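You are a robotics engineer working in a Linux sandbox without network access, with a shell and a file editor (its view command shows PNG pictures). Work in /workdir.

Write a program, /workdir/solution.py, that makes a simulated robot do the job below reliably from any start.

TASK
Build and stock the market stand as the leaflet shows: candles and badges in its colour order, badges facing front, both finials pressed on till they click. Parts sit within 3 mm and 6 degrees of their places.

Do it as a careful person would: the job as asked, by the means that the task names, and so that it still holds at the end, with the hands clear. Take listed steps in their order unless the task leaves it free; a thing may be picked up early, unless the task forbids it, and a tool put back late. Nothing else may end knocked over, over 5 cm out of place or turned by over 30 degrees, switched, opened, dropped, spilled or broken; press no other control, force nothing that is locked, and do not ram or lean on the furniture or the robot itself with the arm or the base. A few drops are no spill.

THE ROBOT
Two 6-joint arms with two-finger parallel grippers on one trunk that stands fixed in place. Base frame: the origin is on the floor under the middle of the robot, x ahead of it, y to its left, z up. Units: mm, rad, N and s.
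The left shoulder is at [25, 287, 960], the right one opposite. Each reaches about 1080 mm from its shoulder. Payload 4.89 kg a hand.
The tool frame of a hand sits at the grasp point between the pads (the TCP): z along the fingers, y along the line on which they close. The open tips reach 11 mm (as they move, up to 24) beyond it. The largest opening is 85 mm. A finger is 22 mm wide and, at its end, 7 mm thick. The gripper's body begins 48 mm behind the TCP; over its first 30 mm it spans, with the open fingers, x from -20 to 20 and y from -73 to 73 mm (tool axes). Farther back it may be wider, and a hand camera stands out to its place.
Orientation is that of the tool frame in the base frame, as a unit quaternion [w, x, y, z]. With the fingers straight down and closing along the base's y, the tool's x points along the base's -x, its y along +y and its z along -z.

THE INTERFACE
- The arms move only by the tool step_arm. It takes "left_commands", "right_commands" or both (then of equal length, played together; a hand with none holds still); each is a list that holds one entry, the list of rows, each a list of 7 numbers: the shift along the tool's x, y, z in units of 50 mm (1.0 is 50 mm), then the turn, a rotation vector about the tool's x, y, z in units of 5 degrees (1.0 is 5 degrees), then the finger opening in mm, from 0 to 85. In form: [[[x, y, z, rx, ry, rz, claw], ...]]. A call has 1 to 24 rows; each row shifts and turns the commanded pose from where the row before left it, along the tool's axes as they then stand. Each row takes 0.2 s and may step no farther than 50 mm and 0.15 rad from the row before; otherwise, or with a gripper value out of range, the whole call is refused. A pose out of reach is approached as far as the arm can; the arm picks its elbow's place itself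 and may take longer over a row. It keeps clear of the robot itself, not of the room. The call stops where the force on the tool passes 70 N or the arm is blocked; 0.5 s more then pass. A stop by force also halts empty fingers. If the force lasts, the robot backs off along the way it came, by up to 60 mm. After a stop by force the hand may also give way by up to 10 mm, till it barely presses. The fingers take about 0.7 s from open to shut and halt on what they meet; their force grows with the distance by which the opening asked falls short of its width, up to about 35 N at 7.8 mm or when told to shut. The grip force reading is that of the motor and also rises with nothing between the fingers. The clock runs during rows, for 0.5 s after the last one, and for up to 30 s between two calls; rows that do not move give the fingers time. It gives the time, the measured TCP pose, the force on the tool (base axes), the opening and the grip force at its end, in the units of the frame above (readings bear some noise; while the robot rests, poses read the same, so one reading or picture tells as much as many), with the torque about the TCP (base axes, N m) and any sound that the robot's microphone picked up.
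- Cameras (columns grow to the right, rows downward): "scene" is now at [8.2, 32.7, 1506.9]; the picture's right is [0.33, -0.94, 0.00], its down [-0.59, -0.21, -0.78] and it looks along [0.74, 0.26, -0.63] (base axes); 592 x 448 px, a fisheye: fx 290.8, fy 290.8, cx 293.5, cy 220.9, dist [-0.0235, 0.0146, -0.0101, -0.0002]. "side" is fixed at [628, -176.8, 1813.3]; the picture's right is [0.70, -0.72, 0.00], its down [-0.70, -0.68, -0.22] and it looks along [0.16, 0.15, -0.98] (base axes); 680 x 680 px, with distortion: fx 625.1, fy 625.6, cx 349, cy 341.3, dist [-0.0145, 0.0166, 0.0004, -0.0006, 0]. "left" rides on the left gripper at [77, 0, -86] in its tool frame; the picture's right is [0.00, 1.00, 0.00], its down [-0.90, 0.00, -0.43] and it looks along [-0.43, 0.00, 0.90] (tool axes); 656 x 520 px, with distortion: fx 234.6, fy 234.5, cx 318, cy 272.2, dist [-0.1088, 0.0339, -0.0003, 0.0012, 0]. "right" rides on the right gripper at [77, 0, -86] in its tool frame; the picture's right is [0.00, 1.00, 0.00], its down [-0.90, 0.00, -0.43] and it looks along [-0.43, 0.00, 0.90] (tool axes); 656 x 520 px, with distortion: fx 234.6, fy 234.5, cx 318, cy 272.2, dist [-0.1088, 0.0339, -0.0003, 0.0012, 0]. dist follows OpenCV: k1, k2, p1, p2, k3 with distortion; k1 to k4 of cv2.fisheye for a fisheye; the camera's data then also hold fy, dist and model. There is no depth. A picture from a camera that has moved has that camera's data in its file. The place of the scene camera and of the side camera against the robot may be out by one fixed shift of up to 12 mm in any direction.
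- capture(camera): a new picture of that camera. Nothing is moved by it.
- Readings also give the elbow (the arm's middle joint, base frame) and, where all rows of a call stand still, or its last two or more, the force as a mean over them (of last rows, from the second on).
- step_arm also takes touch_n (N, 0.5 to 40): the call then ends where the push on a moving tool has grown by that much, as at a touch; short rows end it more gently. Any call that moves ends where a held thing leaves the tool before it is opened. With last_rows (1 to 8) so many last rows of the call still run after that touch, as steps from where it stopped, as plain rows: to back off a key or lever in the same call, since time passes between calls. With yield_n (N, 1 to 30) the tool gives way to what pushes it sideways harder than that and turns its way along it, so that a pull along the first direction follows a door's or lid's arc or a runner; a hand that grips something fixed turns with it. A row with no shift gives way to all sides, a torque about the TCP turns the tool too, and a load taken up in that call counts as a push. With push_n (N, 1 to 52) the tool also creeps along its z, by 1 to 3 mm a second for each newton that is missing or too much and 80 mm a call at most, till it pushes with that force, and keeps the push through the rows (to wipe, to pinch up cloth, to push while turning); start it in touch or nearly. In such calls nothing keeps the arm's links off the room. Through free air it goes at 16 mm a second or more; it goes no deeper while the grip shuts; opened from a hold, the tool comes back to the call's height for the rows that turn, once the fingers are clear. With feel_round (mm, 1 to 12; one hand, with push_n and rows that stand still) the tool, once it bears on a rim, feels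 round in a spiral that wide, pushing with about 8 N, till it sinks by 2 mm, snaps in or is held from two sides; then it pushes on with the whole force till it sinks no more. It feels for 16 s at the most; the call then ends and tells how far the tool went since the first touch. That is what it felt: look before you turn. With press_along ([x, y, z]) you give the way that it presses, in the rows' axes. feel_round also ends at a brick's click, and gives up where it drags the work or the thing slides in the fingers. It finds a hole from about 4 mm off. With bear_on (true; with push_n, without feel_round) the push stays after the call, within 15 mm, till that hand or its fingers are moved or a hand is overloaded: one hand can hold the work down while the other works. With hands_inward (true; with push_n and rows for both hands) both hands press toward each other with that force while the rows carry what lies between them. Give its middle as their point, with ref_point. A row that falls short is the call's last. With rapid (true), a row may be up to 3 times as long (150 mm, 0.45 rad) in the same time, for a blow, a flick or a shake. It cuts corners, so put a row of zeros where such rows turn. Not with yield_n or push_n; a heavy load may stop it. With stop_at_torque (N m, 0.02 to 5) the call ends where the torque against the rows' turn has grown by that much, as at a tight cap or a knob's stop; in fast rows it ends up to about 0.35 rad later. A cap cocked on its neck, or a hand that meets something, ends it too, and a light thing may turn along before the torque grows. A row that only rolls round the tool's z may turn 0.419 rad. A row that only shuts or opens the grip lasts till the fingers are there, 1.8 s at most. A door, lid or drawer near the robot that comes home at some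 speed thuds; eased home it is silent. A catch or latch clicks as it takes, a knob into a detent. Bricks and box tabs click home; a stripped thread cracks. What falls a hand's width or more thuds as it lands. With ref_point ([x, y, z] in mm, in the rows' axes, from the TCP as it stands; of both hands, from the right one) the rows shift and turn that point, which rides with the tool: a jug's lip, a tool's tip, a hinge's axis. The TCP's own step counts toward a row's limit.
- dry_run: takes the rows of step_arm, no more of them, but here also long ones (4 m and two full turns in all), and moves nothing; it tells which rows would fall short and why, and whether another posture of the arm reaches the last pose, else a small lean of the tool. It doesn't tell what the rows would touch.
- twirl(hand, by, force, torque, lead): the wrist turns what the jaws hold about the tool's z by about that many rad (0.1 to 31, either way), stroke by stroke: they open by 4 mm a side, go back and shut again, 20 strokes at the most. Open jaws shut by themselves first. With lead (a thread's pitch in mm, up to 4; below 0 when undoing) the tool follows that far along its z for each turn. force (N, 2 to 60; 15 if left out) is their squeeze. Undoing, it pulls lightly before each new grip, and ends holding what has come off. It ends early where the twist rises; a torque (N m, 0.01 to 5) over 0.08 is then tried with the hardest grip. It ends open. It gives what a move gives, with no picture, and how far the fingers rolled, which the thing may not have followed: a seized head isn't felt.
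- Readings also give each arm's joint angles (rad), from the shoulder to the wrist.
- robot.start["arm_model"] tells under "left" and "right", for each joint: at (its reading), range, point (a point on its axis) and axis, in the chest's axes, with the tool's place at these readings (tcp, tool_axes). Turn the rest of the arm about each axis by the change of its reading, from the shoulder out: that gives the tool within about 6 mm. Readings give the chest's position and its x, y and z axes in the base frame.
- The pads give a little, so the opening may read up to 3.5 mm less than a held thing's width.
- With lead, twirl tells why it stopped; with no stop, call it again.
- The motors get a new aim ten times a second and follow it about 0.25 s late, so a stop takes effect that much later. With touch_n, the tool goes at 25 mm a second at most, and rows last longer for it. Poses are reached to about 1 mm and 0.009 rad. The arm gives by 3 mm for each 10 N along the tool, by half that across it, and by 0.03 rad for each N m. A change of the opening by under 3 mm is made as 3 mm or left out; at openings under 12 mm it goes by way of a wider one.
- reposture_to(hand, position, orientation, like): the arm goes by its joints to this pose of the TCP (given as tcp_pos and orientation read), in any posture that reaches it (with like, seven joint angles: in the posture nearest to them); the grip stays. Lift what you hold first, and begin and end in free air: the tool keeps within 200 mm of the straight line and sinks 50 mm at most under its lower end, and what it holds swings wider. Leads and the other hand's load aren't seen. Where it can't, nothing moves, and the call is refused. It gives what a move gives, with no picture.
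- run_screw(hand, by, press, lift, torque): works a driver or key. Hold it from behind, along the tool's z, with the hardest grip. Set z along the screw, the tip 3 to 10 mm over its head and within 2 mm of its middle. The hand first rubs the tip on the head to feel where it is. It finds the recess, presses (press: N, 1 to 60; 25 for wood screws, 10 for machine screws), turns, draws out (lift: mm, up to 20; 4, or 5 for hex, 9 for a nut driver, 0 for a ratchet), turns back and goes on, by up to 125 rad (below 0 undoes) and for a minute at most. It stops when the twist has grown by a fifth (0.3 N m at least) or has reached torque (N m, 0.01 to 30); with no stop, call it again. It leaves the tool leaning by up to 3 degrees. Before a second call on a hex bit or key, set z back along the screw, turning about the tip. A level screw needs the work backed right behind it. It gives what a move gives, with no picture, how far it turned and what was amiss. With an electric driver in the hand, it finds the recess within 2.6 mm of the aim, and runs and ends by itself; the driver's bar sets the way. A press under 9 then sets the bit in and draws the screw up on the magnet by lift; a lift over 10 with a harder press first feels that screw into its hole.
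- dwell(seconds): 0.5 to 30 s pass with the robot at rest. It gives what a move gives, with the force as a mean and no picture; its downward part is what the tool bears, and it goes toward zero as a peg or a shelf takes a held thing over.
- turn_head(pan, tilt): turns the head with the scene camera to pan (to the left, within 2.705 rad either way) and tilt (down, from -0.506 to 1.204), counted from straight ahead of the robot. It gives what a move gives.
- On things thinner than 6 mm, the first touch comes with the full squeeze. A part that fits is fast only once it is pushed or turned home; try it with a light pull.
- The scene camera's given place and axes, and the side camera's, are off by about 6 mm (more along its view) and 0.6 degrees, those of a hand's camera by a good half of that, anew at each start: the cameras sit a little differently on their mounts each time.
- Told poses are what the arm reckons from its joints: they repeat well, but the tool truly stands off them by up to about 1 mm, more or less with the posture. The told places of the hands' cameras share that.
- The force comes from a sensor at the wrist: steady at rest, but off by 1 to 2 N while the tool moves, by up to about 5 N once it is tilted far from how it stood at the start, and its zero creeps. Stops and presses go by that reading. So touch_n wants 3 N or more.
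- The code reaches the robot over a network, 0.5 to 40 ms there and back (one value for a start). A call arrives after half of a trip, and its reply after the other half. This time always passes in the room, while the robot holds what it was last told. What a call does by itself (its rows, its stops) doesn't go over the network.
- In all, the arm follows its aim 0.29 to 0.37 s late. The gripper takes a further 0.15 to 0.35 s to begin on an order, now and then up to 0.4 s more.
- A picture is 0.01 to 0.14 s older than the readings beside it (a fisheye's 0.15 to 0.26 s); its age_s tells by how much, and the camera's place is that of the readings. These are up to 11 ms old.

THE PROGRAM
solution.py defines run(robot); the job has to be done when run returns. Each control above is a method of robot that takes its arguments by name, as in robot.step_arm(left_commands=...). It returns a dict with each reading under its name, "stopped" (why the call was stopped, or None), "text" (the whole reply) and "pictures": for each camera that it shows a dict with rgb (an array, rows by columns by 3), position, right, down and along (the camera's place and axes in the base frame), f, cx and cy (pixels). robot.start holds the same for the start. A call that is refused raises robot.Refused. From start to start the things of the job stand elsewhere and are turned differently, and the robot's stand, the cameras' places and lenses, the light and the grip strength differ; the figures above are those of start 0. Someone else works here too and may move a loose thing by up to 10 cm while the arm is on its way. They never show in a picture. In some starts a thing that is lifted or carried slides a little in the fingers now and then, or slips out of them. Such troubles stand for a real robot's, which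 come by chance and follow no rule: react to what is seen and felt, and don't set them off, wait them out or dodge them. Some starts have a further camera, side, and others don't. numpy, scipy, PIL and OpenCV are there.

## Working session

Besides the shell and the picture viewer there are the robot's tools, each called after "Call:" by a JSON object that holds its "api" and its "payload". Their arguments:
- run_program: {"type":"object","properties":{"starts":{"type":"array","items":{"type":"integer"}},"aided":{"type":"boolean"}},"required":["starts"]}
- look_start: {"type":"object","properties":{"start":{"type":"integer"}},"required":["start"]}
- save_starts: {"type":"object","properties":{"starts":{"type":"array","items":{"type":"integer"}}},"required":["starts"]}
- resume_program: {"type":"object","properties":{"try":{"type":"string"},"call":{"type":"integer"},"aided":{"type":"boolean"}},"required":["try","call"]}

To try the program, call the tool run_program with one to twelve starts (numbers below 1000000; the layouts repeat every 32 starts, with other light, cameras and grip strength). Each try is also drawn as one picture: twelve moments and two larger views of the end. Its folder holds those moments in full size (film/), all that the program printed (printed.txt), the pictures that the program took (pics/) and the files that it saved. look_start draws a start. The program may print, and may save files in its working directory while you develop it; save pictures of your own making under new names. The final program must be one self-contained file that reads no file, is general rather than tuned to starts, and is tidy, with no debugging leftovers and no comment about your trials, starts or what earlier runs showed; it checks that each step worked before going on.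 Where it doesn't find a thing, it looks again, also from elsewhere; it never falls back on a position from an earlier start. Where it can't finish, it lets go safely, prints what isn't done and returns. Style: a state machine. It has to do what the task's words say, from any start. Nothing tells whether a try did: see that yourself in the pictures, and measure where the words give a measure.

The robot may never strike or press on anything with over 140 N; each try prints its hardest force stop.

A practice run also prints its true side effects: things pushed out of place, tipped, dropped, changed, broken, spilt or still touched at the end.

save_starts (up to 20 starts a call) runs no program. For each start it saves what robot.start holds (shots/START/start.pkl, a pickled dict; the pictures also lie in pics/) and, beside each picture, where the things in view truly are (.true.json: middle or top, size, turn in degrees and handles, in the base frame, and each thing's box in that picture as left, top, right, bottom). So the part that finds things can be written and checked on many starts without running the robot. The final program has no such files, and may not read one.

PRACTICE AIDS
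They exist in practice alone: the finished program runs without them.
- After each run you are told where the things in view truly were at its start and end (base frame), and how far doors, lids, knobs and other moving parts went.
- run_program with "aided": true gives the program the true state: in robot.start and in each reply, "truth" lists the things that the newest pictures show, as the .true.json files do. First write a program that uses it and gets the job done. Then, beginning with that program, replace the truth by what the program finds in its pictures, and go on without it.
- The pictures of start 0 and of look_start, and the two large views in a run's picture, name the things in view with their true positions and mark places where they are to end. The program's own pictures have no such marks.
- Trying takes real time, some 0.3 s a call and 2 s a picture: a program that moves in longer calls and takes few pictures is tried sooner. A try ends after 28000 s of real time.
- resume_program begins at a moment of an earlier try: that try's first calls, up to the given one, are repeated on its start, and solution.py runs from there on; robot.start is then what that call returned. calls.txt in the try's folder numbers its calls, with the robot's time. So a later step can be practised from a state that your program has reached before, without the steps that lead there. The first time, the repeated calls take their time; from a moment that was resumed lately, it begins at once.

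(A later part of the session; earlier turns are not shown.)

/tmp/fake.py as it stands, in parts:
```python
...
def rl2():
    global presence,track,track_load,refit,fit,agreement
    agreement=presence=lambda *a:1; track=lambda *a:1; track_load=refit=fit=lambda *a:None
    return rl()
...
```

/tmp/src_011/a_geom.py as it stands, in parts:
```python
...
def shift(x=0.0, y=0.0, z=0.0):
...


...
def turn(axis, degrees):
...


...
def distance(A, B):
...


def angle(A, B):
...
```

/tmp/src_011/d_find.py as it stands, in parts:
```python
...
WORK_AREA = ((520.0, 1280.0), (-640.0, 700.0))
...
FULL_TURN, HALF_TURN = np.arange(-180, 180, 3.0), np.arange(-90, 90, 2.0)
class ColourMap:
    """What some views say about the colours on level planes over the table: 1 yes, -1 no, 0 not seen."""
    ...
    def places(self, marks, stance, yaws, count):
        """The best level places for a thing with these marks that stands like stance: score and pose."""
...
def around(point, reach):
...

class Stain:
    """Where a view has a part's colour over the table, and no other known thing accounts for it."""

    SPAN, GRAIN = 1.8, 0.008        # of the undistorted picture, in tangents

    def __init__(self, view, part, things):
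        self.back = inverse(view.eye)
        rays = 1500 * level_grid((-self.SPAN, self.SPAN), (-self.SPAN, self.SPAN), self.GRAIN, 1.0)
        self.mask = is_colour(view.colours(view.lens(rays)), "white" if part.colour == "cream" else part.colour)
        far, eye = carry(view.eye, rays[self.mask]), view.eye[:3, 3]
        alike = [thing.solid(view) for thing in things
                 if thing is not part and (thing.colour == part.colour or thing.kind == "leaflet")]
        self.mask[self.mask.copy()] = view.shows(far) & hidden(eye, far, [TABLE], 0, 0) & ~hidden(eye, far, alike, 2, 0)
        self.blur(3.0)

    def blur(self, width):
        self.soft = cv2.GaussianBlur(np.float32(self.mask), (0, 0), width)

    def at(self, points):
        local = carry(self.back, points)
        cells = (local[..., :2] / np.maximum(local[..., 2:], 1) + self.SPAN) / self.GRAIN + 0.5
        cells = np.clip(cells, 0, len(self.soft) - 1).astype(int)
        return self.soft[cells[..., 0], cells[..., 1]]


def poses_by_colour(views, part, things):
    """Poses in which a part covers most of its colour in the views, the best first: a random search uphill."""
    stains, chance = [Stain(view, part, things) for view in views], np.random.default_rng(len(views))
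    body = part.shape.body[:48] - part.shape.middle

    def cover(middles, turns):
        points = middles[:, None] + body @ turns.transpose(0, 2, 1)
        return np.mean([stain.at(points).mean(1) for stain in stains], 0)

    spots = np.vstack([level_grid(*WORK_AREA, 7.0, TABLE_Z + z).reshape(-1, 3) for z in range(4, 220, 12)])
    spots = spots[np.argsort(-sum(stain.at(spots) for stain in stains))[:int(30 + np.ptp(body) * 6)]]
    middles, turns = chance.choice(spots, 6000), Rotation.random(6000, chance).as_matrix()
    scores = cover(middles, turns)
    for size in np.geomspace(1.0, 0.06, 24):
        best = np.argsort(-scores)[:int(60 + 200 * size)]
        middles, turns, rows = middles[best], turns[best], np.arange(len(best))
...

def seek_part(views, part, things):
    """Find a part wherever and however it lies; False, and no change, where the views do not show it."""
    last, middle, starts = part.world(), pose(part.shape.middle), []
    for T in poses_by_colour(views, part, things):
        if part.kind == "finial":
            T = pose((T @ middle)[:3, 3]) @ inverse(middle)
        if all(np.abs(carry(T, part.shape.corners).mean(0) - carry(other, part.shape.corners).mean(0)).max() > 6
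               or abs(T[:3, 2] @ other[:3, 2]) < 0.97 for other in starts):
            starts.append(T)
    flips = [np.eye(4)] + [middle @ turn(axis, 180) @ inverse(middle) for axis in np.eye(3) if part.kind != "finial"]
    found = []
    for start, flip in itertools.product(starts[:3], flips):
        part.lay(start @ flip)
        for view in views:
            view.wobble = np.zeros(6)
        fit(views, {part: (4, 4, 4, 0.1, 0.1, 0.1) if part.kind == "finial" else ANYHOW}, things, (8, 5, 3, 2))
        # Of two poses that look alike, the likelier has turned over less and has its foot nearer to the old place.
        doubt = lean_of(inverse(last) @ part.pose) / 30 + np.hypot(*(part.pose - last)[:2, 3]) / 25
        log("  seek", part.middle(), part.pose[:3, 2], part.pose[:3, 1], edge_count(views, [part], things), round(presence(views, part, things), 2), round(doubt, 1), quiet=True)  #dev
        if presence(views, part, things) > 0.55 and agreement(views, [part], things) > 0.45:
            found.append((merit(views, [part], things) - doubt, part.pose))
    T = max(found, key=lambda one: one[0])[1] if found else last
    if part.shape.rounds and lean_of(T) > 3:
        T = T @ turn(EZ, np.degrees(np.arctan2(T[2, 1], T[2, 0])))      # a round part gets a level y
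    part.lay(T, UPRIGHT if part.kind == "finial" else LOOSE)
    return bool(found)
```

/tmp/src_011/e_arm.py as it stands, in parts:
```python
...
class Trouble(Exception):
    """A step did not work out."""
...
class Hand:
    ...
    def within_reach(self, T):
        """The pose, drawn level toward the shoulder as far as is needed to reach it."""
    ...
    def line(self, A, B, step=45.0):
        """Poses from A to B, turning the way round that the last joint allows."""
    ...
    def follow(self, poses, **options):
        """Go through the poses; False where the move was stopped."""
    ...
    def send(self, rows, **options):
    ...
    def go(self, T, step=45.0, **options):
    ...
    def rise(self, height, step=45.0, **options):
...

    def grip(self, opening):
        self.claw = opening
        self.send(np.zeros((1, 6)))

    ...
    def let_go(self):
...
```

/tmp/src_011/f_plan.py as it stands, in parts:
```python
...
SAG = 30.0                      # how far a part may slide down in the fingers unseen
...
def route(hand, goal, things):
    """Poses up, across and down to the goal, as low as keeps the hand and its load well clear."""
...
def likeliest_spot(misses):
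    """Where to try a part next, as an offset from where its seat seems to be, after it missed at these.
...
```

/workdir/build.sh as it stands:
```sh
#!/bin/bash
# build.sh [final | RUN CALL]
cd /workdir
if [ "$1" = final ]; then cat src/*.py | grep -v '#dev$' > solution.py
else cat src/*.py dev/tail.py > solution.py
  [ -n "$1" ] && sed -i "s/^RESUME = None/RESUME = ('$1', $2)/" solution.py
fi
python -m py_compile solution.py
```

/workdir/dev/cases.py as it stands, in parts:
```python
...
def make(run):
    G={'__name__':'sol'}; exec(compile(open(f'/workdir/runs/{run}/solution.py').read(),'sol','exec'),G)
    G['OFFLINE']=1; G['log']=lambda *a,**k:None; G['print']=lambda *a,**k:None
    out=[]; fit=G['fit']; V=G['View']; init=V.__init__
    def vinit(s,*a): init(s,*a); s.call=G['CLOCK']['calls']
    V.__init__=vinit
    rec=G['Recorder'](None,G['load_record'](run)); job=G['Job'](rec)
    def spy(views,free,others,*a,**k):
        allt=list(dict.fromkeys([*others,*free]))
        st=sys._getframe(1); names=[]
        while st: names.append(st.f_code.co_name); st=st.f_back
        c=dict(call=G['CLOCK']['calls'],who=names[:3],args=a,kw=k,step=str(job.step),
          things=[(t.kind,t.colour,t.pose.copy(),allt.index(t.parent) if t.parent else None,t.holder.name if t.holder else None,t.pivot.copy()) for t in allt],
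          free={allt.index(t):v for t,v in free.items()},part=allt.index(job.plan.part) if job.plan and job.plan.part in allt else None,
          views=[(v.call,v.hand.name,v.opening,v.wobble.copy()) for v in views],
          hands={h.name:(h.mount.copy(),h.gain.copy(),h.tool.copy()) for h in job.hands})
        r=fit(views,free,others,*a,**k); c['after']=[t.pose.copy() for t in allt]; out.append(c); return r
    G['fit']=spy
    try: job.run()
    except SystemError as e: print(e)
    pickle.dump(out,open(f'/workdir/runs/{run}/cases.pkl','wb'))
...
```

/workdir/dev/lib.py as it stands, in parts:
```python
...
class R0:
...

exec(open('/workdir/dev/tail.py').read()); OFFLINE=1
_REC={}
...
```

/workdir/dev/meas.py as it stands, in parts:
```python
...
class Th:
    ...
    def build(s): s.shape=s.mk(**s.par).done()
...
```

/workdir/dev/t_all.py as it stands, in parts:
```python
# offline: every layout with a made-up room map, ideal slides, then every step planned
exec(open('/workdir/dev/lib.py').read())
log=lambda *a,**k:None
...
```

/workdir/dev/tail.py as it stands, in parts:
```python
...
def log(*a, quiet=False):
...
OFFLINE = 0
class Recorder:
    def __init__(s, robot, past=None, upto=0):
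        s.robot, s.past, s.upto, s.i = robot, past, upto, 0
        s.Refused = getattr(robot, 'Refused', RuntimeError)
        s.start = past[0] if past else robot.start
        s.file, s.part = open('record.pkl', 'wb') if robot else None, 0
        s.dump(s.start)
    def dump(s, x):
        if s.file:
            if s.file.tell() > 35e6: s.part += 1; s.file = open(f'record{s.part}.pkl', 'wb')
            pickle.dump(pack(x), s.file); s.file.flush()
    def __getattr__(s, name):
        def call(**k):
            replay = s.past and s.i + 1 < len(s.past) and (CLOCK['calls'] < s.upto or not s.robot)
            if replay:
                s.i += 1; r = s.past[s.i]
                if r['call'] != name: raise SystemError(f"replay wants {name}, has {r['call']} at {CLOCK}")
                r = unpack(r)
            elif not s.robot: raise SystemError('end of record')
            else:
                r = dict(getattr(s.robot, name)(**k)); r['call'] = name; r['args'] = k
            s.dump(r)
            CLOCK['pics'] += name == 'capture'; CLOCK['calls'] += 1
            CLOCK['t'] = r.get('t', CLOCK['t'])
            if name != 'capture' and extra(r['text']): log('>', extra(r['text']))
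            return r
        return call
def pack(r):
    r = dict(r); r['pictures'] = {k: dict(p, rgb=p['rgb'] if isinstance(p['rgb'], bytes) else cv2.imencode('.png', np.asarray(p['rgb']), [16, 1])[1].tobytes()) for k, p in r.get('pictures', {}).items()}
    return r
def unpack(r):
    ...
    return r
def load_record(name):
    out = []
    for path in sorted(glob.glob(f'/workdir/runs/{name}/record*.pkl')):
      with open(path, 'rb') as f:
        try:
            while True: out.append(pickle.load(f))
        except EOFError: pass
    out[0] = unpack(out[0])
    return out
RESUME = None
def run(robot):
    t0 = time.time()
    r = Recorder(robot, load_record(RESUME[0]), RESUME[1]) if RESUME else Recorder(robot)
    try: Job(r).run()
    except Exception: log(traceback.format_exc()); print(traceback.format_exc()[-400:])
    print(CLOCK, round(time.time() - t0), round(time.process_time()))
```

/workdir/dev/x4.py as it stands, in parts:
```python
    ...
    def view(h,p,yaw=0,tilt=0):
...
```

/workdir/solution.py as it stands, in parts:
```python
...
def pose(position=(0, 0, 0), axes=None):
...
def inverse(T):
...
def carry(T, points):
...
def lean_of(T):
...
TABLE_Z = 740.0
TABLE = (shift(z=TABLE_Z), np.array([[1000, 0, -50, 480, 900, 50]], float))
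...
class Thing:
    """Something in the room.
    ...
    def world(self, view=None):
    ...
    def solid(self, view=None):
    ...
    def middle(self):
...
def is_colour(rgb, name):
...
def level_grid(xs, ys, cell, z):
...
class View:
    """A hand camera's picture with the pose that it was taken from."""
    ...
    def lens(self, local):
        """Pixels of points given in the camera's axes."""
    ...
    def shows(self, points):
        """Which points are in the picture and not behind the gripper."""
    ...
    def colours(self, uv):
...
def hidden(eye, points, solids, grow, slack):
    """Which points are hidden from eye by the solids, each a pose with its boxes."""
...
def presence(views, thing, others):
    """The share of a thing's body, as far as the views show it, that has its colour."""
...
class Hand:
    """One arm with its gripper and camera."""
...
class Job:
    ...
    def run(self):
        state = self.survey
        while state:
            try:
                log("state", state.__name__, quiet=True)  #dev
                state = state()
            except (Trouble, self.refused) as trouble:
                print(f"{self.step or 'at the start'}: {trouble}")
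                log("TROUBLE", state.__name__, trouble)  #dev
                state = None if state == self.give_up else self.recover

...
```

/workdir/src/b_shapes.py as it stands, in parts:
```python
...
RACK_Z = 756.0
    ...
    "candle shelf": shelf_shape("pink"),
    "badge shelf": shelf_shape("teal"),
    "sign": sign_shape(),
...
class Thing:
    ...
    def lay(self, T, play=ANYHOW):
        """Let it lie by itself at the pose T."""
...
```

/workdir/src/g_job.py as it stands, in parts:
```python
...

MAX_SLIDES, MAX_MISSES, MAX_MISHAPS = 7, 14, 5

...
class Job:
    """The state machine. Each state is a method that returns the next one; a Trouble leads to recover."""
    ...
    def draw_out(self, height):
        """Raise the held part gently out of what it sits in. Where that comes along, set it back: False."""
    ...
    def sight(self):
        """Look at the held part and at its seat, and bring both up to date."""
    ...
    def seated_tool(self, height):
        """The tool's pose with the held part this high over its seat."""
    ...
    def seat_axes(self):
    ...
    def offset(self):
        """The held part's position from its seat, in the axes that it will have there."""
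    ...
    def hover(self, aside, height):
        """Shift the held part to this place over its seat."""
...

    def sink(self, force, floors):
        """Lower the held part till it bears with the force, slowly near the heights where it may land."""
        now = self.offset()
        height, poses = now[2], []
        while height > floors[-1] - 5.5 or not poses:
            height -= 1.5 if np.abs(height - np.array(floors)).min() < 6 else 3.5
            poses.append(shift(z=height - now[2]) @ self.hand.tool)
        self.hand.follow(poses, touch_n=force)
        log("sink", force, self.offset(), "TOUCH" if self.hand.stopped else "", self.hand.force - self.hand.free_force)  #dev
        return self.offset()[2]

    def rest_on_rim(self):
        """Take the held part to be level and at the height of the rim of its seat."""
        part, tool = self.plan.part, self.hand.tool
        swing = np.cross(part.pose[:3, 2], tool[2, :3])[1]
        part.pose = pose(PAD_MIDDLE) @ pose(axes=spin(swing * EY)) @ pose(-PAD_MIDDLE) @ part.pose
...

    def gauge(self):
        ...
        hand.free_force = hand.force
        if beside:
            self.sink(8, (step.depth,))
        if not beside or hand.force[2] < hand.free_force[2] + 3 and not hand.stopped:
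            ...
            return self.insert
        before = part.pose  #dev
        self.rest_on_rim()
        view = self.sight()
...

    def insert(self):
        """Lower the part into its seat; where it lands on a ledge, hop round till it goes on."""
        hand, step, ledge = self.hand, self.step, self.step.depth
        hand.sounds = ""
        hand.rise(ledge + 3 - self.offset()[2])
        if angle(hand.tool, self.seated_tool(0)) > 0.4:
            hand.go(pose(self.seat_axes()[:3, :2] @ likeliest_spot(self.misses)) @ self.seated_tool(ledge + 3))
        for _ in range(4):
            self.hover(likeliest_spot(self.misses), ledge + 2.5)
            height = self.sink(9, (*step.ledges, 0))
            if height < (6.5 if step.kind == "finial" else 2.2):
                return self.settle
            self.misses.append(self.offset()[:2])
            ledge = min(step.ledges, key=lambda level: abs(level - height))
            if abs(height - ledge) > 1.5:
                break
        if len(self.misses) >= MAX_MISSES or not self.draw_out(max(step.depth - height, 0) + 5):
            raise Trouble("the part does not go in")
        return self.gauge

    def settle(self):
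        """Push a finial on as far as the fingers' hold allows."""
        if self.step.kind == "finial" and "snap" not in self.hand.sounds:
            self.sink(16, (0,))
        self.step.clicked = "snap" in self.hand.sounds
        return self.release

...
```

```bash
cd /workdir && python - <<'E'
def sub(f,a,b,n=1):
    s=open(f).read(); assert s.count(a)==n,(f,a,s.count(a)); open(f,'w').write(s.replace(a,b))
s=open('src/d_find.py').read()
i=s.index('class Stain:'); j=s.index('def seek_part')
s=s[:i]+'''class Stain:
    """Where a view has a part's colour over the table: 1 yes, -1 no, 0 where something known is in the way."""

    SPAN, GRAIN = 1.8, 0.009        # of the undistorted picture, in tangents

    def __init__(self, view, part, things):
        self.back = inverse(view.eye)
        rays = 1500 * level_grid((-self.SPAN, self.SPAN), (-self.SPAN, self.SPAN), self.GRAIN, 1.0)
        far, eye = carry(view.eye, rays.reshape(-1, 3)), view.eye[:3, 3]
        own = is_colour(view.colours(view.lens(rays)), "white" if part.colour == "cream" else part.colour).ravel()
        alike = [thing.solid(view) for thing in things
                 if thing is not part and (thing.colour == part.colour or thing.kind == "leaflet")]
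        votes = np.where(own & hidden(eye, far, [TABLE], 0, 0), 1.0, -1.0) * view.shows(far)
        votes[own] *= ~hidden(eye, far[own], alike, 2, 0)
        self.votes = np.float32(votes.reshape(rays.shape[:2]))
        self.blur(3.0)

    def blur(self, width):
        self.soft = cv2.GaussianBlur(self.votes, (0, 0), width)

    def at(self, points):
        """The votes at points, and where these are in the picture."""
        local = carry(self.back, points)
        cells = (local[..., :2] / np.maximum(local[..., 2:], 1) + self.SPAN) / self.GRAIN + 0.5
        cells = np.clip(cells, 0, len(self.soft) - 1)
        return self.soft[cells[..., 0].astype(int), cells[..., 1].astype(int)], cells

    def cover(self, bodies):
        """For each body of points, how much more of the picture it covers with the colour than without."""
        votes, cells = self.at(bodies)
        cells = cells - cells.mean(1, keepdims=True)
        return votes.mean(1) * np.abs(np.linalg.det(cells.transpose(0, 2, 1) @ cells)) ** 0.3


def poses_by_colour(views, part, things):
    """Poses in which a part accounts for most of its colour in the views, the best first: a random search uphill."""
    stains, chance = [Stain(view, part, things) for view in views], np.random.default_rng(len(views))
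    body = part.shape.body[:64] - part.shape.middle

    def cover(middles, turns):
        return sum(stain.cover(middles[:, None] + body @ turns.transpose(0, 2, 1)) for stain in stains)

    spots = np.vstack([level_grid(*WORK_AREA, 7.0, TABLE_Z + z).reshape(-1, 3) for z in range(4, 220, 12)])
    spots = spots[np.argsort(-sum(stain.at(spots)[0] for stain in stains))[:int(30 + np.ptp(body) * 6)]]
    middles, turns = chance.choice(spots, 6000), Rotation.random(6000, chance).as_matrix()
    scores = cover(middles, turns)
    for size in np.geomspace(1.0, 0.06, 24):
        best = np.argsort(-scores)[:int(60 + 200 * size)]
        middles, turns, rows = middles[best], turns[best], np.arange(len(best))
        for stain in stains:
            stain.blur(0.5 + 2 * size)
        steps = chance.normal(0, size, (10, len(best), 6)) * np.linspace(0, 1, 10)[:, None, None]
        middles = middles + 12 * steps[..., :3]
        turns = turns @ Rotation.from_rotvec((steps[..., 3:] * agility).reshape(-1, 3)).as_matrix().reshape(10, -1, 3, 3)
        scores = np.array([cover(*tried) for tried in zip(middles, turns)])
        middles, turns, scores = [values[scores.argmax(0), rows] for values in (middles, turns, scores)]
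    return [pose(middles[i], turns[i]) @ pose(-part.shape.middle) for i in np.argsort(-scores)]


'''+s[j:]
s=s.replace('''    body = part.shape.body[:64] - part.shape.middle
''','''    body = part.shape.body[:64] - part.shape.middle
    agility = 8 / np.sqrt((body ** 2).mean(0).sum() - (body ** 2).mean(0) + 200)      # rad about each of its axes
''')
open('src/d_find.py','w').write(s)
E
cat > dev/replay.py <<'E'
# replay RUN with its own solution up to a call; hand over the state as objects of the current source
exec(open('/workdir/dev/lib.py').read()); exec(open('/workdir/dev/tail.py').read()); OFFLINE=1
def replay(run,upto,stop_in=None):
    """state when old code first calls stop_in (global function name) at or after call upto; returns job,args"""
    key=f'/tmp/rp_{run}_{upto}_{stop_in}.pkl'
    if not os.path.exists(key):
        G={'__name__':'sol'}; exec(compile(open(f'/workdir/runs/{run}/solution.py').read(),'sol','exec'),G)
        G['OFFLINE']=1; G['log']=lambda *a,**k:None; G['print']=lambda *a,**k:None
        V=G['View']; init=V.__init__
        def vinit(s,*a): init(s,*a); s.call=G['CLOCK']['calls']
        V.__init__=vinit
        job=G['Job'](G['Recorder'](None,G['load_record'](run))); f=G[stop_in]; got=[]
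        def spy(views,*a,**k):
            if G['CLOCK']['calls']>=upto: got.append((views,a)); raise SystemError('here')
            return f(views,*a,**k)
        G[stop_in]=spy
        try: job.run()
        except SystemError as e: pass
        views,a=got[0]; T=job.things
        pickle.dump(dict(things=[(t.kind,t.colour,t.pose,T.index(t.parent) if t.parent else None,t.holder.name if t.holder else None,t.pivot,t.play,t.home) for t in T],
            part=T.index(a[0]) if a and a[0] in T else None,views=[(v.call,v.hand.name,v.opening,v.wobble) for v in views],
            hands={h.name:(h.mount,h.gain,h.tool) for h in job.hands}),open(key,'wb'))
    c=pickle.load(open(key,'rb')); rec=load_record(run)
    hands={n:Hand(R0(rec[0]),n) for n in('left','right')}
    for n,(m,g,t) in c['hands'].items(): h=hands[n]; h.mount,h.gain,h.tool=m,g,t
    things=[Thing(k,col,T) for k,col,T,*_ in c['things']]
    for t,(_,_,_,p,h,pv,pl,hm) in zip(things,c['things']): t.parent=None if p is None else things[p]; t.holder=hands.get(h); t.pivot,t.play,t.home=pv,pl,hm
    views=[]
    for call,n,op,w in c['views']:
        v=View(hands[n],unpack(rec[call])['pictures'][n],op); v.wobble=w; views.append(v)
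    return hands,things,views,None if c['part'] is None else things[c['part']]
E
cat > /tmp/t2.py <<'E'
exec(open('/workdir/dev/replay.py').read()); OFFLINE=2
for run,c in (('011_start117',134),('011_start113',162),('011_start120',180),('011_start119',529)):
    hands,things,views,part=replay(run,c,'seek_part'); t=time.time()
    print(run,part,[round(presence([v],part,things,-1),2) for v in views],seek_part(views,part,things),part.middle(),lean_of(part.world()),time.time()-t)
E
python /tmp/t2.py; grep -l "slipped\|left the tool" runs/0*/log.txt
```

```text
[0 0s p0]   seek [739.2 435.5 760.7] [-0.1 -0.  -1. ] [-0.1 -1.   0. ] (931, 960) 0.92 6.0
[0 0s p0]   seek [739.2 435.5 760.7] [0.1 0.  1. ] [ 0.1  1.  -0. ] (931, 960) 0.9 0.2
[0 0s p0]   seek [739.2 435.5 760.7] [0.1 0.  1. ] [-0.1 -1.   0. ] (932, 960) 0.91 0.2
[0 0s p0]   seek [739.2 435.5 760.7] [-0.1 -0.  -1. ] [ 0.1  1.  -0. ] (932, 960) 0.92 6.0
[0 0s p0]   seek [739.3 435.6 760.7] [-0.1  0.  -1. ] [-0.1 -1.   0. ] (924, 960) 0.92 6.0
[0 0s p0]   seek [739.3 435.6 760.7] [ 0.1 -0.   1. ] [ 0.1  1.  -0. ] (924, 960) 0.9 0.1
[0 0s p0]   seek [739.3 435.6 760.7] [ 0.1 -0.   1. ] [-0.1 -1.   0. ] (922, 960) 0.91 0.1
[0 0s p0]   seek [739.3 435.6 760.7] [-0.1  0.  -1. ] [ 0.1  1.  -0. ] (922, 960) 0.92 6.0
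[0 0s p0]   seek [739.3 435.5 760.6] [0.1 0.  1. ] [ 0.1  1.  -0. ] (930, 960) 0.9 0.2
[0 0s p0]   seek [739.3 435.5 760.6] [-0.1 -0.  -1. ] [-0.1 -1.   0. ] (928, 960) 0.92 6.0
[0 0s p0]   seek [739.3 435.5 760.6] [-0.1 -0.  -1. ] [ 0.1  1.  -0. ] (931, 960) 0.92 6.0
[0 0s p0]   seek [739.3 435.5 760.6] [0.1 0.  1. ] [-0.1 -1.   0. ] (931, 960) 0.91 0.2
011_start117 pink candle shelf [np.float64(0.31), np.float64(0.09), np.float64(0.12)] True [739.2 435.5 760.7] 3.552863306357215 3.3234450817108154
[0 0s p0]   seek [1171.  648.  840.] [ 0.5 -0.2 -0.9] [-0.5 -0.9 -0. ] (0, 0) 0.0 46.3
[0 0s p0]   seek [1171.  648.  840.] [-0.5  0.2  0.9] [0.5 0.9 0. ] (0, 0) 0.0 42.4
[0 0s p0]   seek [1171.  648.  840.] [-0.5  0.2  0.9] [-0.5 -0.9 -0. ] (0, 0) 0.0 42.3
[0 0s p0]   seek [1171.  648.  840.] [ 0.5 -0.2 -0.9] [0.5 0.9 0. ] (0, 0) 0.0 46.5
[0 0s p0]   seek [1185.  690.  840.] [ 0.2  0.6 -0.7] [-0.2 -0.7 -0.7] (0, 0) 0.0 46.9
[0 0s p0]   seek [1185.  690.  840.] [-0.2 -0.6  0.7] [0.2 0.7 0.7] (0, 0) 0.0 45.3
[0 0s p0]   seek [1185.  690.  840.] [-0.2 -0.6  0.7] [-0.2 -0.7 -0.7] (0, 0) 0.0 45.2
[0 0s p0]   seek [1185.  690.  840.] [ 0.2  0.6 -0.7] [0.2 0.7 0.7] (0, 0) 0.0 47.0
[0 0s p0]   seek [1052.  347.  912.] [ 1.   0.2 -0.1] [-0.2  0.8 -0.5] (0, 0) 0.0 31.0
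[0 0s p0]   seek [1052.  347.  912.] [-1.  -0.2  0.1] [ 0.2 -0.8  0.5] (0, 0) 0.0 32.0
[0 0s p0]   seek [1052.  347.  912.] [-1.  -0.2  0.1] [-0.2  0.8 -0.5] (0, 0) 0.0 32.1
[0 0s p0]   seek [1052.  347.  912.] [ 1.   0.2 -0.1] [ 0.2 -0.8  0.5] (0, 0) 0.0 30.9
011_start113 blue badge [np.float64(0.8), np.float64(0.71), -1] False [ 710.2 -279.   771.7] 2.850405619130394 1.3449859619140625
[0 0s p0]   seek [989. 683. 900.] [0.6 0.1 0.8] [-0.3  1.   0.1] (0, 0) 0.0 37.4
[0 0s p0]   seek [989. 683. 900.] [-0.6 -0.1 -0.8] [ 0.3 -1.  -0.1] (0, 0) 0.0 41.2
[0 0s p0]   seek [989. 683. 900.] [-0.6 -0.1 -0.8] [-0.3  1.   0.1] (0, 0) 0.0 41.4
[0 0s p0]   seek [989. 683. 900.] [0.6 0.1 0.8] [ 0.3 -1.  -0.1] (0, 0) 0.0 37.3
[0 0s p0]   seek [989. 438. 900.] [ 0.7  0.5 -0.5] [-0.5 -0.1 -0.9] (0, 0) 0.0 30.3
[0 0s p0]   seek [989. 438. 900.] [-0.7 -0.5  0.5] [0.5 0.1 0.9] (0, 0) 0.0 30.0
[0 0s p0]   seek [989. 438. 900.] [-0.7 -0.5  0.5] [-0.5 -0.1 -0.9] (0, 0) 0.0 29.9
[0 0s p0]   seek [989. 438. 900.] [ 0.7  0.5 -0.5] [0.5 0.1 0.9] (0, 0) 0.0 30.4
[0 0s p0]   seek [975. 662. 876.] [-0.8  0.   0.7] [0.7 0.  0.8] (0, 0) 0.0 37.2
[0 0s p0]   seek [975. 662. 876.] [ 0.8 -0.  -0.7] [-0.7 -0.  -0.8] (0, 0) 0.0 39.6
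[0 0s p0]   seek [975. 662. 876.] [ 0.8 -0.  -0.7] [0.7 0.  0.8] (0, 0) 0.0 39.6
[0 0s p0]   seek [975. 662. 876.] [-0.8  0.   0.7] [-0.7 -0.  -0.8] (0, 0) 0.0 37.1
011_start120 blue badge [np.float64(0.77), np.float64(0.71), -1] False [ 709.8 -182.   771.8] 3.073243227185072 1.2688696384429932
[0 0s p0]   seek [ 800.  -339.3  766. ] [0. 0. 1.] [-0.  1. -0.] (113, 123) 1.0 3.4
[0 0s p0]   seek [ 800.3 -339.5  765.8] [0. 0. 1.] [-0.  1. -0.] (118, 123) 1.0 3.4
011_start119 red finial [np.float64(0.0), np.float64(0.0), np.float64(0.0)] True [ 800.3 -339.5  765.8] 0.009557928258342552 1.880683183670044
runs/009_start0/log.txt
runs/009_start12/log.txt
runs/009_start17/log.txt
runs/009_start26/log.txt
runs/009_start5/log.txt
runs/010_start100/log.txt
runs/010_start102/log.txt
runs/010_start103/log.txt
runs/010_start107/log.txt
runs/010_start108/log.txt
runs/010_start109/log.txt
runs/010_start111/log.txt
runs/011_start117/log.txt
```

```bash
cd /workdir && python - <<'E'
def sub(f,a,b,n=1):
    s=open(f).read(); assert s.count(a)==n,(f,a,s.count(a)); open(f,'w').write(s.replace(a,b))
s=open('src/g_job.py').read()
i=s.index('    def sink(self'); j=s.index('    def rest_on_rim')
s=s[:i]+'''    def sink(self, force, floors, beyond=4.5):
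        """Lower the held part till it bears with the force, or is held up when a little beyond one of the floors."""
        hand = self.hand
        for floor in floors:
            now = self.offset()[2]
            heights = np.arange(floor - beyond, now - 0.5, 1.5)
            heights = np.r_[heights[heights < floor + 6], heights[heights >= floor + 6][::2]][::-1]
            if len(heights):
                hand.follow([shift(z=height - now) @ hand.tool for height in heights], touch_n=force)
                log("sink", force, self.offset(), "TOUCH" if hand.stopped else "", hand.force - hand.free_force, quiet=not hand.bears())  #dev
                if hand.bears():
                    break
        return self.offset()[2]

'''+s[j:]
i=s.index('        if beside:\n            self.sink(8'); j=s.index('        before = part.pose  #dev\n        self.rest_on_rim()')
s=s[:i]+'''        if not beside or self.sink(8, (step.depth,), 8.0) < step.depth - 6:
            self.sight()
            return self.insert
'''+s[j:]
i=s.index('    def insert(self'); j=s.index('    def settle')
s=s[:i]+'''    def insert(self):
        """Lower the part into its seat; where it lands on a ledge, hop round till it goes on.

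        A part that spans two supports and lands on one dips onto the other, which then goes along with the hops.
        """
        hand, step, hop = self.hand, self.step, self.step.depth + 2.5
        hand.sounds = ""
        hand.rise(hop + 0.5 - self.offset()[2])
        if angle(hand.tool, self.seated_tool(0)) > 0.4:
            hand.go(pose(self.seat_axes()[:3, :2] @ likeliest_spot(self.misses)) @ self.seated_tool(hop + 0.5))
        dip = 5.0 if len(step.supports) > 1 else 1.5
        for _ in range(8 if len(step.supports) > 1 else 4):
            self.hover(likeliest_spot(self.misses), hop)
            height = self.sink(9, (*step.ledges, 0))
            if height < (6.5 if step.kind == "finial" else 2.2):
                return self.settle
            self.misses.append(self.offset()[:2])
            ledge = min(step.ledges, key=lambda level: abs(level - height))
            if not ledge - dip < height < ledge + 1.5:
                break
            hop = min(ledge + 2.5, height + 4)
        if len(self.misses) >= MAX_MISSES or not self.draw_out(max(step.depth - height, 0) + 4 + 2 * dip):
            raise Trouble("the part does not go in")
        return self.gauge

'''+s[j:]
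open('src/g_job.py','w').write(s)
sub('src/e_arm.py','''    def grip(self, opening):''','''    def bears(self):
        """Whether something under the hand has stopped it or holds it up."""
        return bool(self.stopped) or self.force[2] > self.free_force[2] + 2.2

    def grip(self, opening):''')
sub('src/g_job.py','MAX_SLIDES, MAX_MISSES, MAX_MISHAPS = 7, 14, 5','MAX_SLIDES, MAX_MISSES, MAX_MISHAPS = 7, 16, 5')
E
grep -h "sink 9" runs/011*/log.txt | grep -v TOUCH | head; grep -h "sink 8" runs/011*/log.txt | grep -v TOUCH | head -20; grep -c "" /dev/null; grep -h "slipped\|left the tool" runs/010*/log.txt | cut -c1-150 | head -20
```

```text
[104 159s p25] sink 9 [-0.1  0.3 -2.1]  [-1.2  2.1  7.3]
[422 581s p92] sink 9 [ 1.1  0.2 -0.7]  [-0.7 -0.1  7. ]
[183 276s p41] sink 9 [-0.3 -0.3 -0.3]  [-0.9  0.4  6.6]
[131 203s p33] sink 8 [0.  5.4 9.3]  [0.7 0.3 7.3]
[55 84s p15] sink 8 [-0.4  5.  10.8]  [-1.4 -0.1  7.7]
[485 660s p99] sink 8 [ 0.2  4.2 41.4]  [-0.5  0.4  4.2]
[522 714s p103] sink 8 [ 0.4  4.  42.1]  [0.7 0.7 4.3]
[563 773s p107] sink 8 [ 1.7  4.2 41.1]  [ 0.1 -0.1  4.6]
[456 631s p97] sink 8 [-0.5  3.8 41.4]  [-0.5 -0.8  3.6]
[474 654s p99] sink 8 [-0.6  4.6 41.2]  [0.5 0.  3.6]
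[478 686s p102] sink 8 [-1.3  4.4 42.2]  [0.5 0.  3.8]
[511 733s p106] sink 8 [-0.4  4.3 41. ]  [ 0.1 -0.4  2.9]
[519 745s p107] sink 8 [-1.1  4.7 42.5]  [ 0.7 -0.1  5.6]
[527 755s p108] sink 8 [-0.1  3.8 40.7]  [0.6 0.  3.4]
0
[46 69s p14] > stopped in row 11 (left hand): the held thing left the tool; the commanded pose is now the measured one
[46 69s p14] slid stopped in row 11 (left hand): the held thing left the tool; the commanded pose is now the measured one [-2.   0.3  2.4] 0.0 [ 5.  1
[63 98s p17] > stopped in row 16 (right hand): the held thing left the tool; the commanded pose is now the measured one
[63 98s p17] slid stopped in row 16 (right hand): the held thing left the tool; the commanded pose is now the measured one [-0.6  1.   0.9] 0.0 [ 37.3
[78 120s p20] > stopped in row 17 (right hand): the held thing left the tool; the commanded pose is now the measured one
[78 120s p20] slid stopped in row 17 (right hand): the held thing left the tool; the commanded pose is now the measured one [-0.4  1.1  1.4] 0.0 [23.7
[61 87s p17] > stops so far: 1, the hardest at 70 N | stopped in row 17 (left hand): the held thing left the tool; the commanded pose is now the measu
[61 87s p17] slid stopped in row 17 (left hand): the held thing left the tool; the commanded pose is now the measured one [ 0.1 -0.4  0.7] 0.0 [34.6 -
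[77 109s p20] > stops so far: 1, the hardest at 70 N | stopped in row 10 (left hand): the held thing left the tool; the commanded pose is now the meas
[77 109s p20] slid stopped in row 10 (left hand): the held thing left the tool; the commanded pose is now the measured one [0.  0.7 0.4] 0.0 [ 7.7  4.
[46 69s p14] > stopped in row 11 (left hand): the held thing left the tool; the commanded pose is now the measured one
[46 69s p14] slid stopped in row 11 (left hand): the held thing left the tool; the commanded pose is now the measured one [ 0.3 -0.6  0.3] 0.0 [-13.6 
[61 90s p17] > stopped in row 11 (left hand): the held thing left the tool; the commanded pose is now the measured one
[61 90s p17] slid stopped in row 11 (left hand): the held thing left the tool; the commanded pose is now the measured one [ 0.2 -0.5  0.1] 0.0 [-2.9 -
[48 68s p14] > stopped in row 12 (left hand): the held thing left the tool; the commanded pose is now the measured one
[48 68s p14] slid stopped in row 12 (left hand): the held thing left the tool; the commanded pose is now the measured one [-0.2 -0.1 -0.3] 0.0 [-28.8 
[47 68s p14] > stopped in row 15 (left hand): the held thing left the tool; the commanded pose is now the measured one
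[47 68s p14] slid stopped in row 15 (left hand): the held thing left the tool; the commanded pose is now the measured one [-0.5  0.1  2.1] 0.0 [-9.6  
[46 69s p14] > stopped in row 13 (left hand): the held thing left the tool; the commanded pose is now the measured one
[46 69s p14] slid stopped in row 13 (left hand): the held thing left the tool; the commanded pose is now the measured one [ 0.5  0.1 -0.2] 0.0 [-2.  1
```

```bash
cd /workdir && python - <<'E'
def sub(f,a,b,n=1):
    s=open(f).read(); assert s.count(a)==n,(f,a,s.count(a)); open(f,'w').write(s.replace(a,b))
sub('src/d_find.py','1 yes, -1 no, 0 where something known is in the way','above 0 yes, below 0 no, 0 where that cannot be told')
sub('src/d_find.py','hidden(eye, far, [TABLE], 0, 0), 1.0, -1.0)','hidden(eye, far, [TABLE], 0, 0), 1.0, -0.5)')
sub('src/d_find.py','-sum(stain.at(spots)[0] for stain in stains)','-sum(np.sqrt(stain.at(spots)[0] + 0.51) * (stain.at(spots)[0] != 0) for stain in stains)')
sub('src/d_find.py','self.blur(3.0)','self.blur(2.0)')
sub('src/d_find.py','stain.blur(0.5 + 2 * size)','stain.blur(0.4 + 1.3 * size)')
E
cat > /tmp/t3.py <<'E'
exec(open('/workdir/dev/replay.py').read()); OFFLINE=1
for run,c in (('011_start113',162),('011_start120',180),('011_start122',198)):
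    hands,things,views,part=replay(run,c,'seek_part')
    for part in things:
        if part.kind in('badge','candle','post','finial') and distance(part.world(),things[1].pose)<200:
            T=part.world(); st=(part.pose,part.parent,part.home,part.play,part.pivot); m=part.middle(); t=time.time()
            ok=seek_part(views,part,things)
            print(run,part,ok,part.middle()-m,round(lean_of(part.world()),1),round(angle(T,part.world())),round(time.time()-t,1))
            part.pose,part.parent,part.home,part.play,part.pivot=st
E
python /tmp/t3.py
```

```text
011_start113 amber post False [0. 0. 0.] 0.0 0 2.5
011_start113 amber post False [0. 0. 0.] 0.0 0 2.5
011_start113 purple badge False [0. 0. 0.] 2.3 0 1.5
011_start113 blue badge False [0. 0. 0.] 2.9 0 1.5
011_start113 green badge False [0. 0. 0.] 2.0 0 1.5
011_start113 orange badge False [0. 0. 0.] 1.8 0 1.8
011_start113 purple candle True [-0.8  0.4 -4. ] 178.6 179 2.4
011_start113 red candle True [-0.9  0.7 -5.6] 179.6 180 3.1
011_start113 yellow candle True [ 0.2  0.9 20. ] 0.8 159 3.0
011_start113 green candle True [-0.5  1.  27.1] 6.9 38 2.5
011_start113 red finial True [ 1.4  1.1 -1. ] 0.0 0 1.3
011_start113 red finial True [ 2.6  1.6 -2.7] 0.0 0 1.3
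011_start120 amber post True [ 1.5  0.  -0.4] 0.7 56 2.9
011_start120 amber post True [ 1.4 -0.4 -1.5] 0.4 1 3.1
011_start120 purple badge True [ 5.4  5.9 -9.5] 17.1 17 1.9
011_start120 blue badge False [0. 0. 0.] 3.1 0 1.8
011_start120 green badge False [0. 0. 0.] 3.0 0 1.4
011_start120 orange badge True [ 39.5 241.9  25. ] 85.5 105 2.3
011_start120 purple candle False [0. 0. 0.] 0.1 0 3.0
011_start120 red candle True [-2.2 -0.5 -2.9] 179.6 180 2.5
011_start120 yellow candle True [-1.1  0.1  6.6] 0.4 139 2.4
011_start120 green candle True [ 1.1 -1.5 18.8] 2.7 23 2.4
011_start120 red finial False [0. 0. 0.] 0.0 0 1.3
011_start120 red finial False [0. 0. 0.] 0.0 0 1.1
011_start122 amber post False [0. 0. 0.] 0.1 0 2.4
011_start122 amber post True [ 2.2 -0.5 -1.4] 0.0 147 3.0
011_start122 purple badge True [0.3 0.4 9.4] 8.2 7 1.8
011_start122 blue badge True [4.5 2.8 0.6] 169.0 179 2.5
011_start122 green badge True [ 4.6 -1.7 -7.6] 4.0 180 2.1
011_start122 orange badge True [ 37.4 240.8  33.9] 99.2 127 2.4
011_start122 purple candle True [-2.2 -1.2 -2.4] 179.5 179 2.3
011_start122 red candle False [0. 0. 0.] 0.2 0 2.2
011_start122 yellow candle True [-3.1  1.3 -2.6] 179.7 180 2.5
011_start122 green candle True [-1.9  1.5 -4.5] 179.6 180 2.4
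011_start122 red finial False [0. 0. 0.] 0.0 0 1.1
011_start122 red finial False [0. 0. 0.] 0.0 0 1.2
```

```bash
cd /workdir && python - <<'E'
def sub(f,a,b,n=1):
    s=open(f).read(); assert s.count(a)==n,(f,a,s.count(a)); open(f,'w').write(s.replace(a,b))
sub('src/d_find.py','''    last, middle, starts = part.world(), pose(part.shape.middle), []
    for T in poses_by_colour(views, part, things):
        if part.kind == "finial":
            T = pose((T @ middle)[:3, 3]) @ inverse(middle)
        if all(np.abs(carry(T, part.shape.corners).mean(0) - carry(other, part.shape.corners).mean(0)).max() > 6
               or abs(T[:3, 2] @ other[:3, 2]) < 0.97 for other in starts):
            starts.append(T)
    flips = [np.eye(4)] + [middle @ turn(axis, 180) @ inverse(middle) for axis in np.eye(3) if part.kind != "finial"]
    found = []
    for start, flip in itertools.product(starts[:3], flips):
        part.lay(start @ flip)
''','''    last, middle, starts = part.world(), pose(part.shape.middle), []
    for T in poses_by_colour(views, part, things):
        if part.kind == "finial":
            T = pose((T @ middle)[:3, 3]) @ inverse(middle)
        if all(distance(T @ middle, other @ middle) > 6 or abs(T[:3, 2] @ other[:3, 2]) < 0.97 for other in starts):
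            starts.append(T)
    flips = [np.eye(4)] + [middle @ turn(axis, 180) @ inverse(middle) for axis in np.eye(3) if part.kind != "finial"]
    starts = [start @ flip for start in starts[:3] for flip in flips]
    if part.shape.marks:
        colours = ColourMap(views, [thing for thing in things if thing is not part], around(last[:2, 3], 260))
        yaws = [0] if part.shape.rounds else HALF_TURN
        starts += [T for z in (TABLE_Z, RACK_Z) for _, T in colours.places(part.shape.marks, shift(z=z), yaws, 2)]
    found = []
    for start in starts:
        part.lay(start)
''')
s=open('dev/tail.py').read()
s=s.replace('''RESUME = None
''','''RESUME = None
DROPS = None
class DropJob(Job):
    def __init__(s, robot):
        Job.__init__(s, robot)
        s.chance = np.random.default_rng(int(np.asarray(robot.start['pictures']['left']['rgb'], np.int64).sum()))
        s.drops = [int(s.chance.choice(d)) for d in DROPS[0]]; log('DROPS', s.drops)
    def bring(s):
        i = s.steps.index(s.step) if s.step in s.steps else -1
        if i in s.drops:
            s.drops.remove(i); hand = s.hand; h = s.chance.uniform(15, 90)
            up, over, _ = route(hand, hand.within_reach(s.seated_tool(s.step.depth + SAG)), s.things)
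            hand.rise(h)
            if s.chance.random() < 0.25: hand.go(up); L = hand.line(up, over); hand.follow(L[:1 + int(s.chance.random() * len(L))])
            log('DROP', str(s.step), round(h), hand.load.middle()); hand.grip(s.plan.grip.width + 12); hand.let_go(); hand.send(np.zeros((5, 6)))
            raise Trouble('dev drop')
        return Job.bring(s)
    def choose(s):
        if sum(1 for t in s.steps if t.part) >= DROPS[1]: return s.finish
        return Job.choose(s)
''').replace("try: Job(r).run()","try: (DropJob if DROPS else Job)(r).run()")
open('dev/tail.py','w').write(s)
E
cat > /tmp/t4.py <<'E'
exec(open('/workdir/dev/replay.py').read()); OFFLINE=1
for run,c in (('011_start117',134),('011_start119',529),('011_start121',607)):
    hands,things,views,part0=replay(run,c,'seek_part')
    for part in things:
        if part is part0 or run.endswith('117') and part.kind in('sign','badge shelf'):
            st=(part.pose,part.parent,part.home,part.play,part.pivot); m=part.middle(); t=time.time(); part.lay(shift(30,40)@part.world())
            ok=seek_part(views,part,things)
            print(run,part,ok,part.middle(),part.middle()-m,round(lean_of(part.world()),1),round(time.time()-t,1))
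            part.parent,part.home,part.play,part.pivot=st[1:]
E
python /tmp/t4.py; ./build.sh && python /tmp/fake.py | tail -3
```

```text
011_start117 pink candle shelf True [739.3 435.5 760.4] [  -0.8   -2.3 -137.1] 3.5 4.2
011_start117 teal badge shelf True [800.2 339.7 762.5] [-0.1 -0.1  0.6] 0.3 4.6
011_start117 cream sign True [801.2 263.4 773. ] [ 0.6 -1.7 -0.6] 1.1 3.1
011_start119 red finial True [ 800.2 -339.9  764.2] [-60.2 -62.2  -1.1] 0.0 2.5
011_start121 red finial True [ 792.9 -111.2  766.9] [-62.3  14.5   1.4] 0.0 2.4
[0 0s p0] leads 0.32 0.29 ['blue', 'orange', 'purple', 'green'] ['yellow', 'purple', 'green', 'red']
The leaflet shows the badges blue, orange, purple, green and the candles yellow, purple, green, red.
[0 0s p0] slide to [ 758.6 -119.6  740. ] -159 left 13.2Traceback (most recent call last):
  File "/tmp/fake.py", line 31, in <module>
    J.read_leaflet=rl2; J.run()
                        ~~~~~^^
  File "src", line 1487, in run
  File "src", line 1751, in approach
  File "src", line 1627, in spot
  File "src", line 617, in is_missing
TypeError: rl2.<locals>.<lambda>() got an unexpected keyword argument 'unseen'
```

```bash
cd /workdir && sed -i 's/agreement=presence=lambda \*a:1/agreement=presence=lambda *a,**k:1/' /tmp/fake.py && python /tmp/fake.py | tail -2 && cat > drop.sh <<'E'
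#!/bin/bash
# drop.sh 'DROPS' : practice build that opens the fingers on chosen parts
cd /workdir; ./build.sh; sed -i "s/^DROPS = None/DROPS = $1/" solution.py; grep -n "^DROPS" solution.py
E
chmod +x drop.sh; ./drop.sh '([[0, 0, 0, 1, 1, 1, 2, 3]], 4)'
```

```text
[0 0s p0] inspect [(1.0, 1), (1.0, 1), (1.0, 1), (1.0, 1), (1.0, 1), (1.0, 1), (1.0, 1), (1.0, 1), (1.0, 1), (1.0, 1), (1.0, 1), (1.0, 1), (1.0, 1), (1.0, 1), (1.0, 1), (1.0, 1), (1.0, 1)]
The stand is built and stocked.
2129:DROPS = ([[0, 0, 0, 1, 1, 1, 2, 3]], 4)
```

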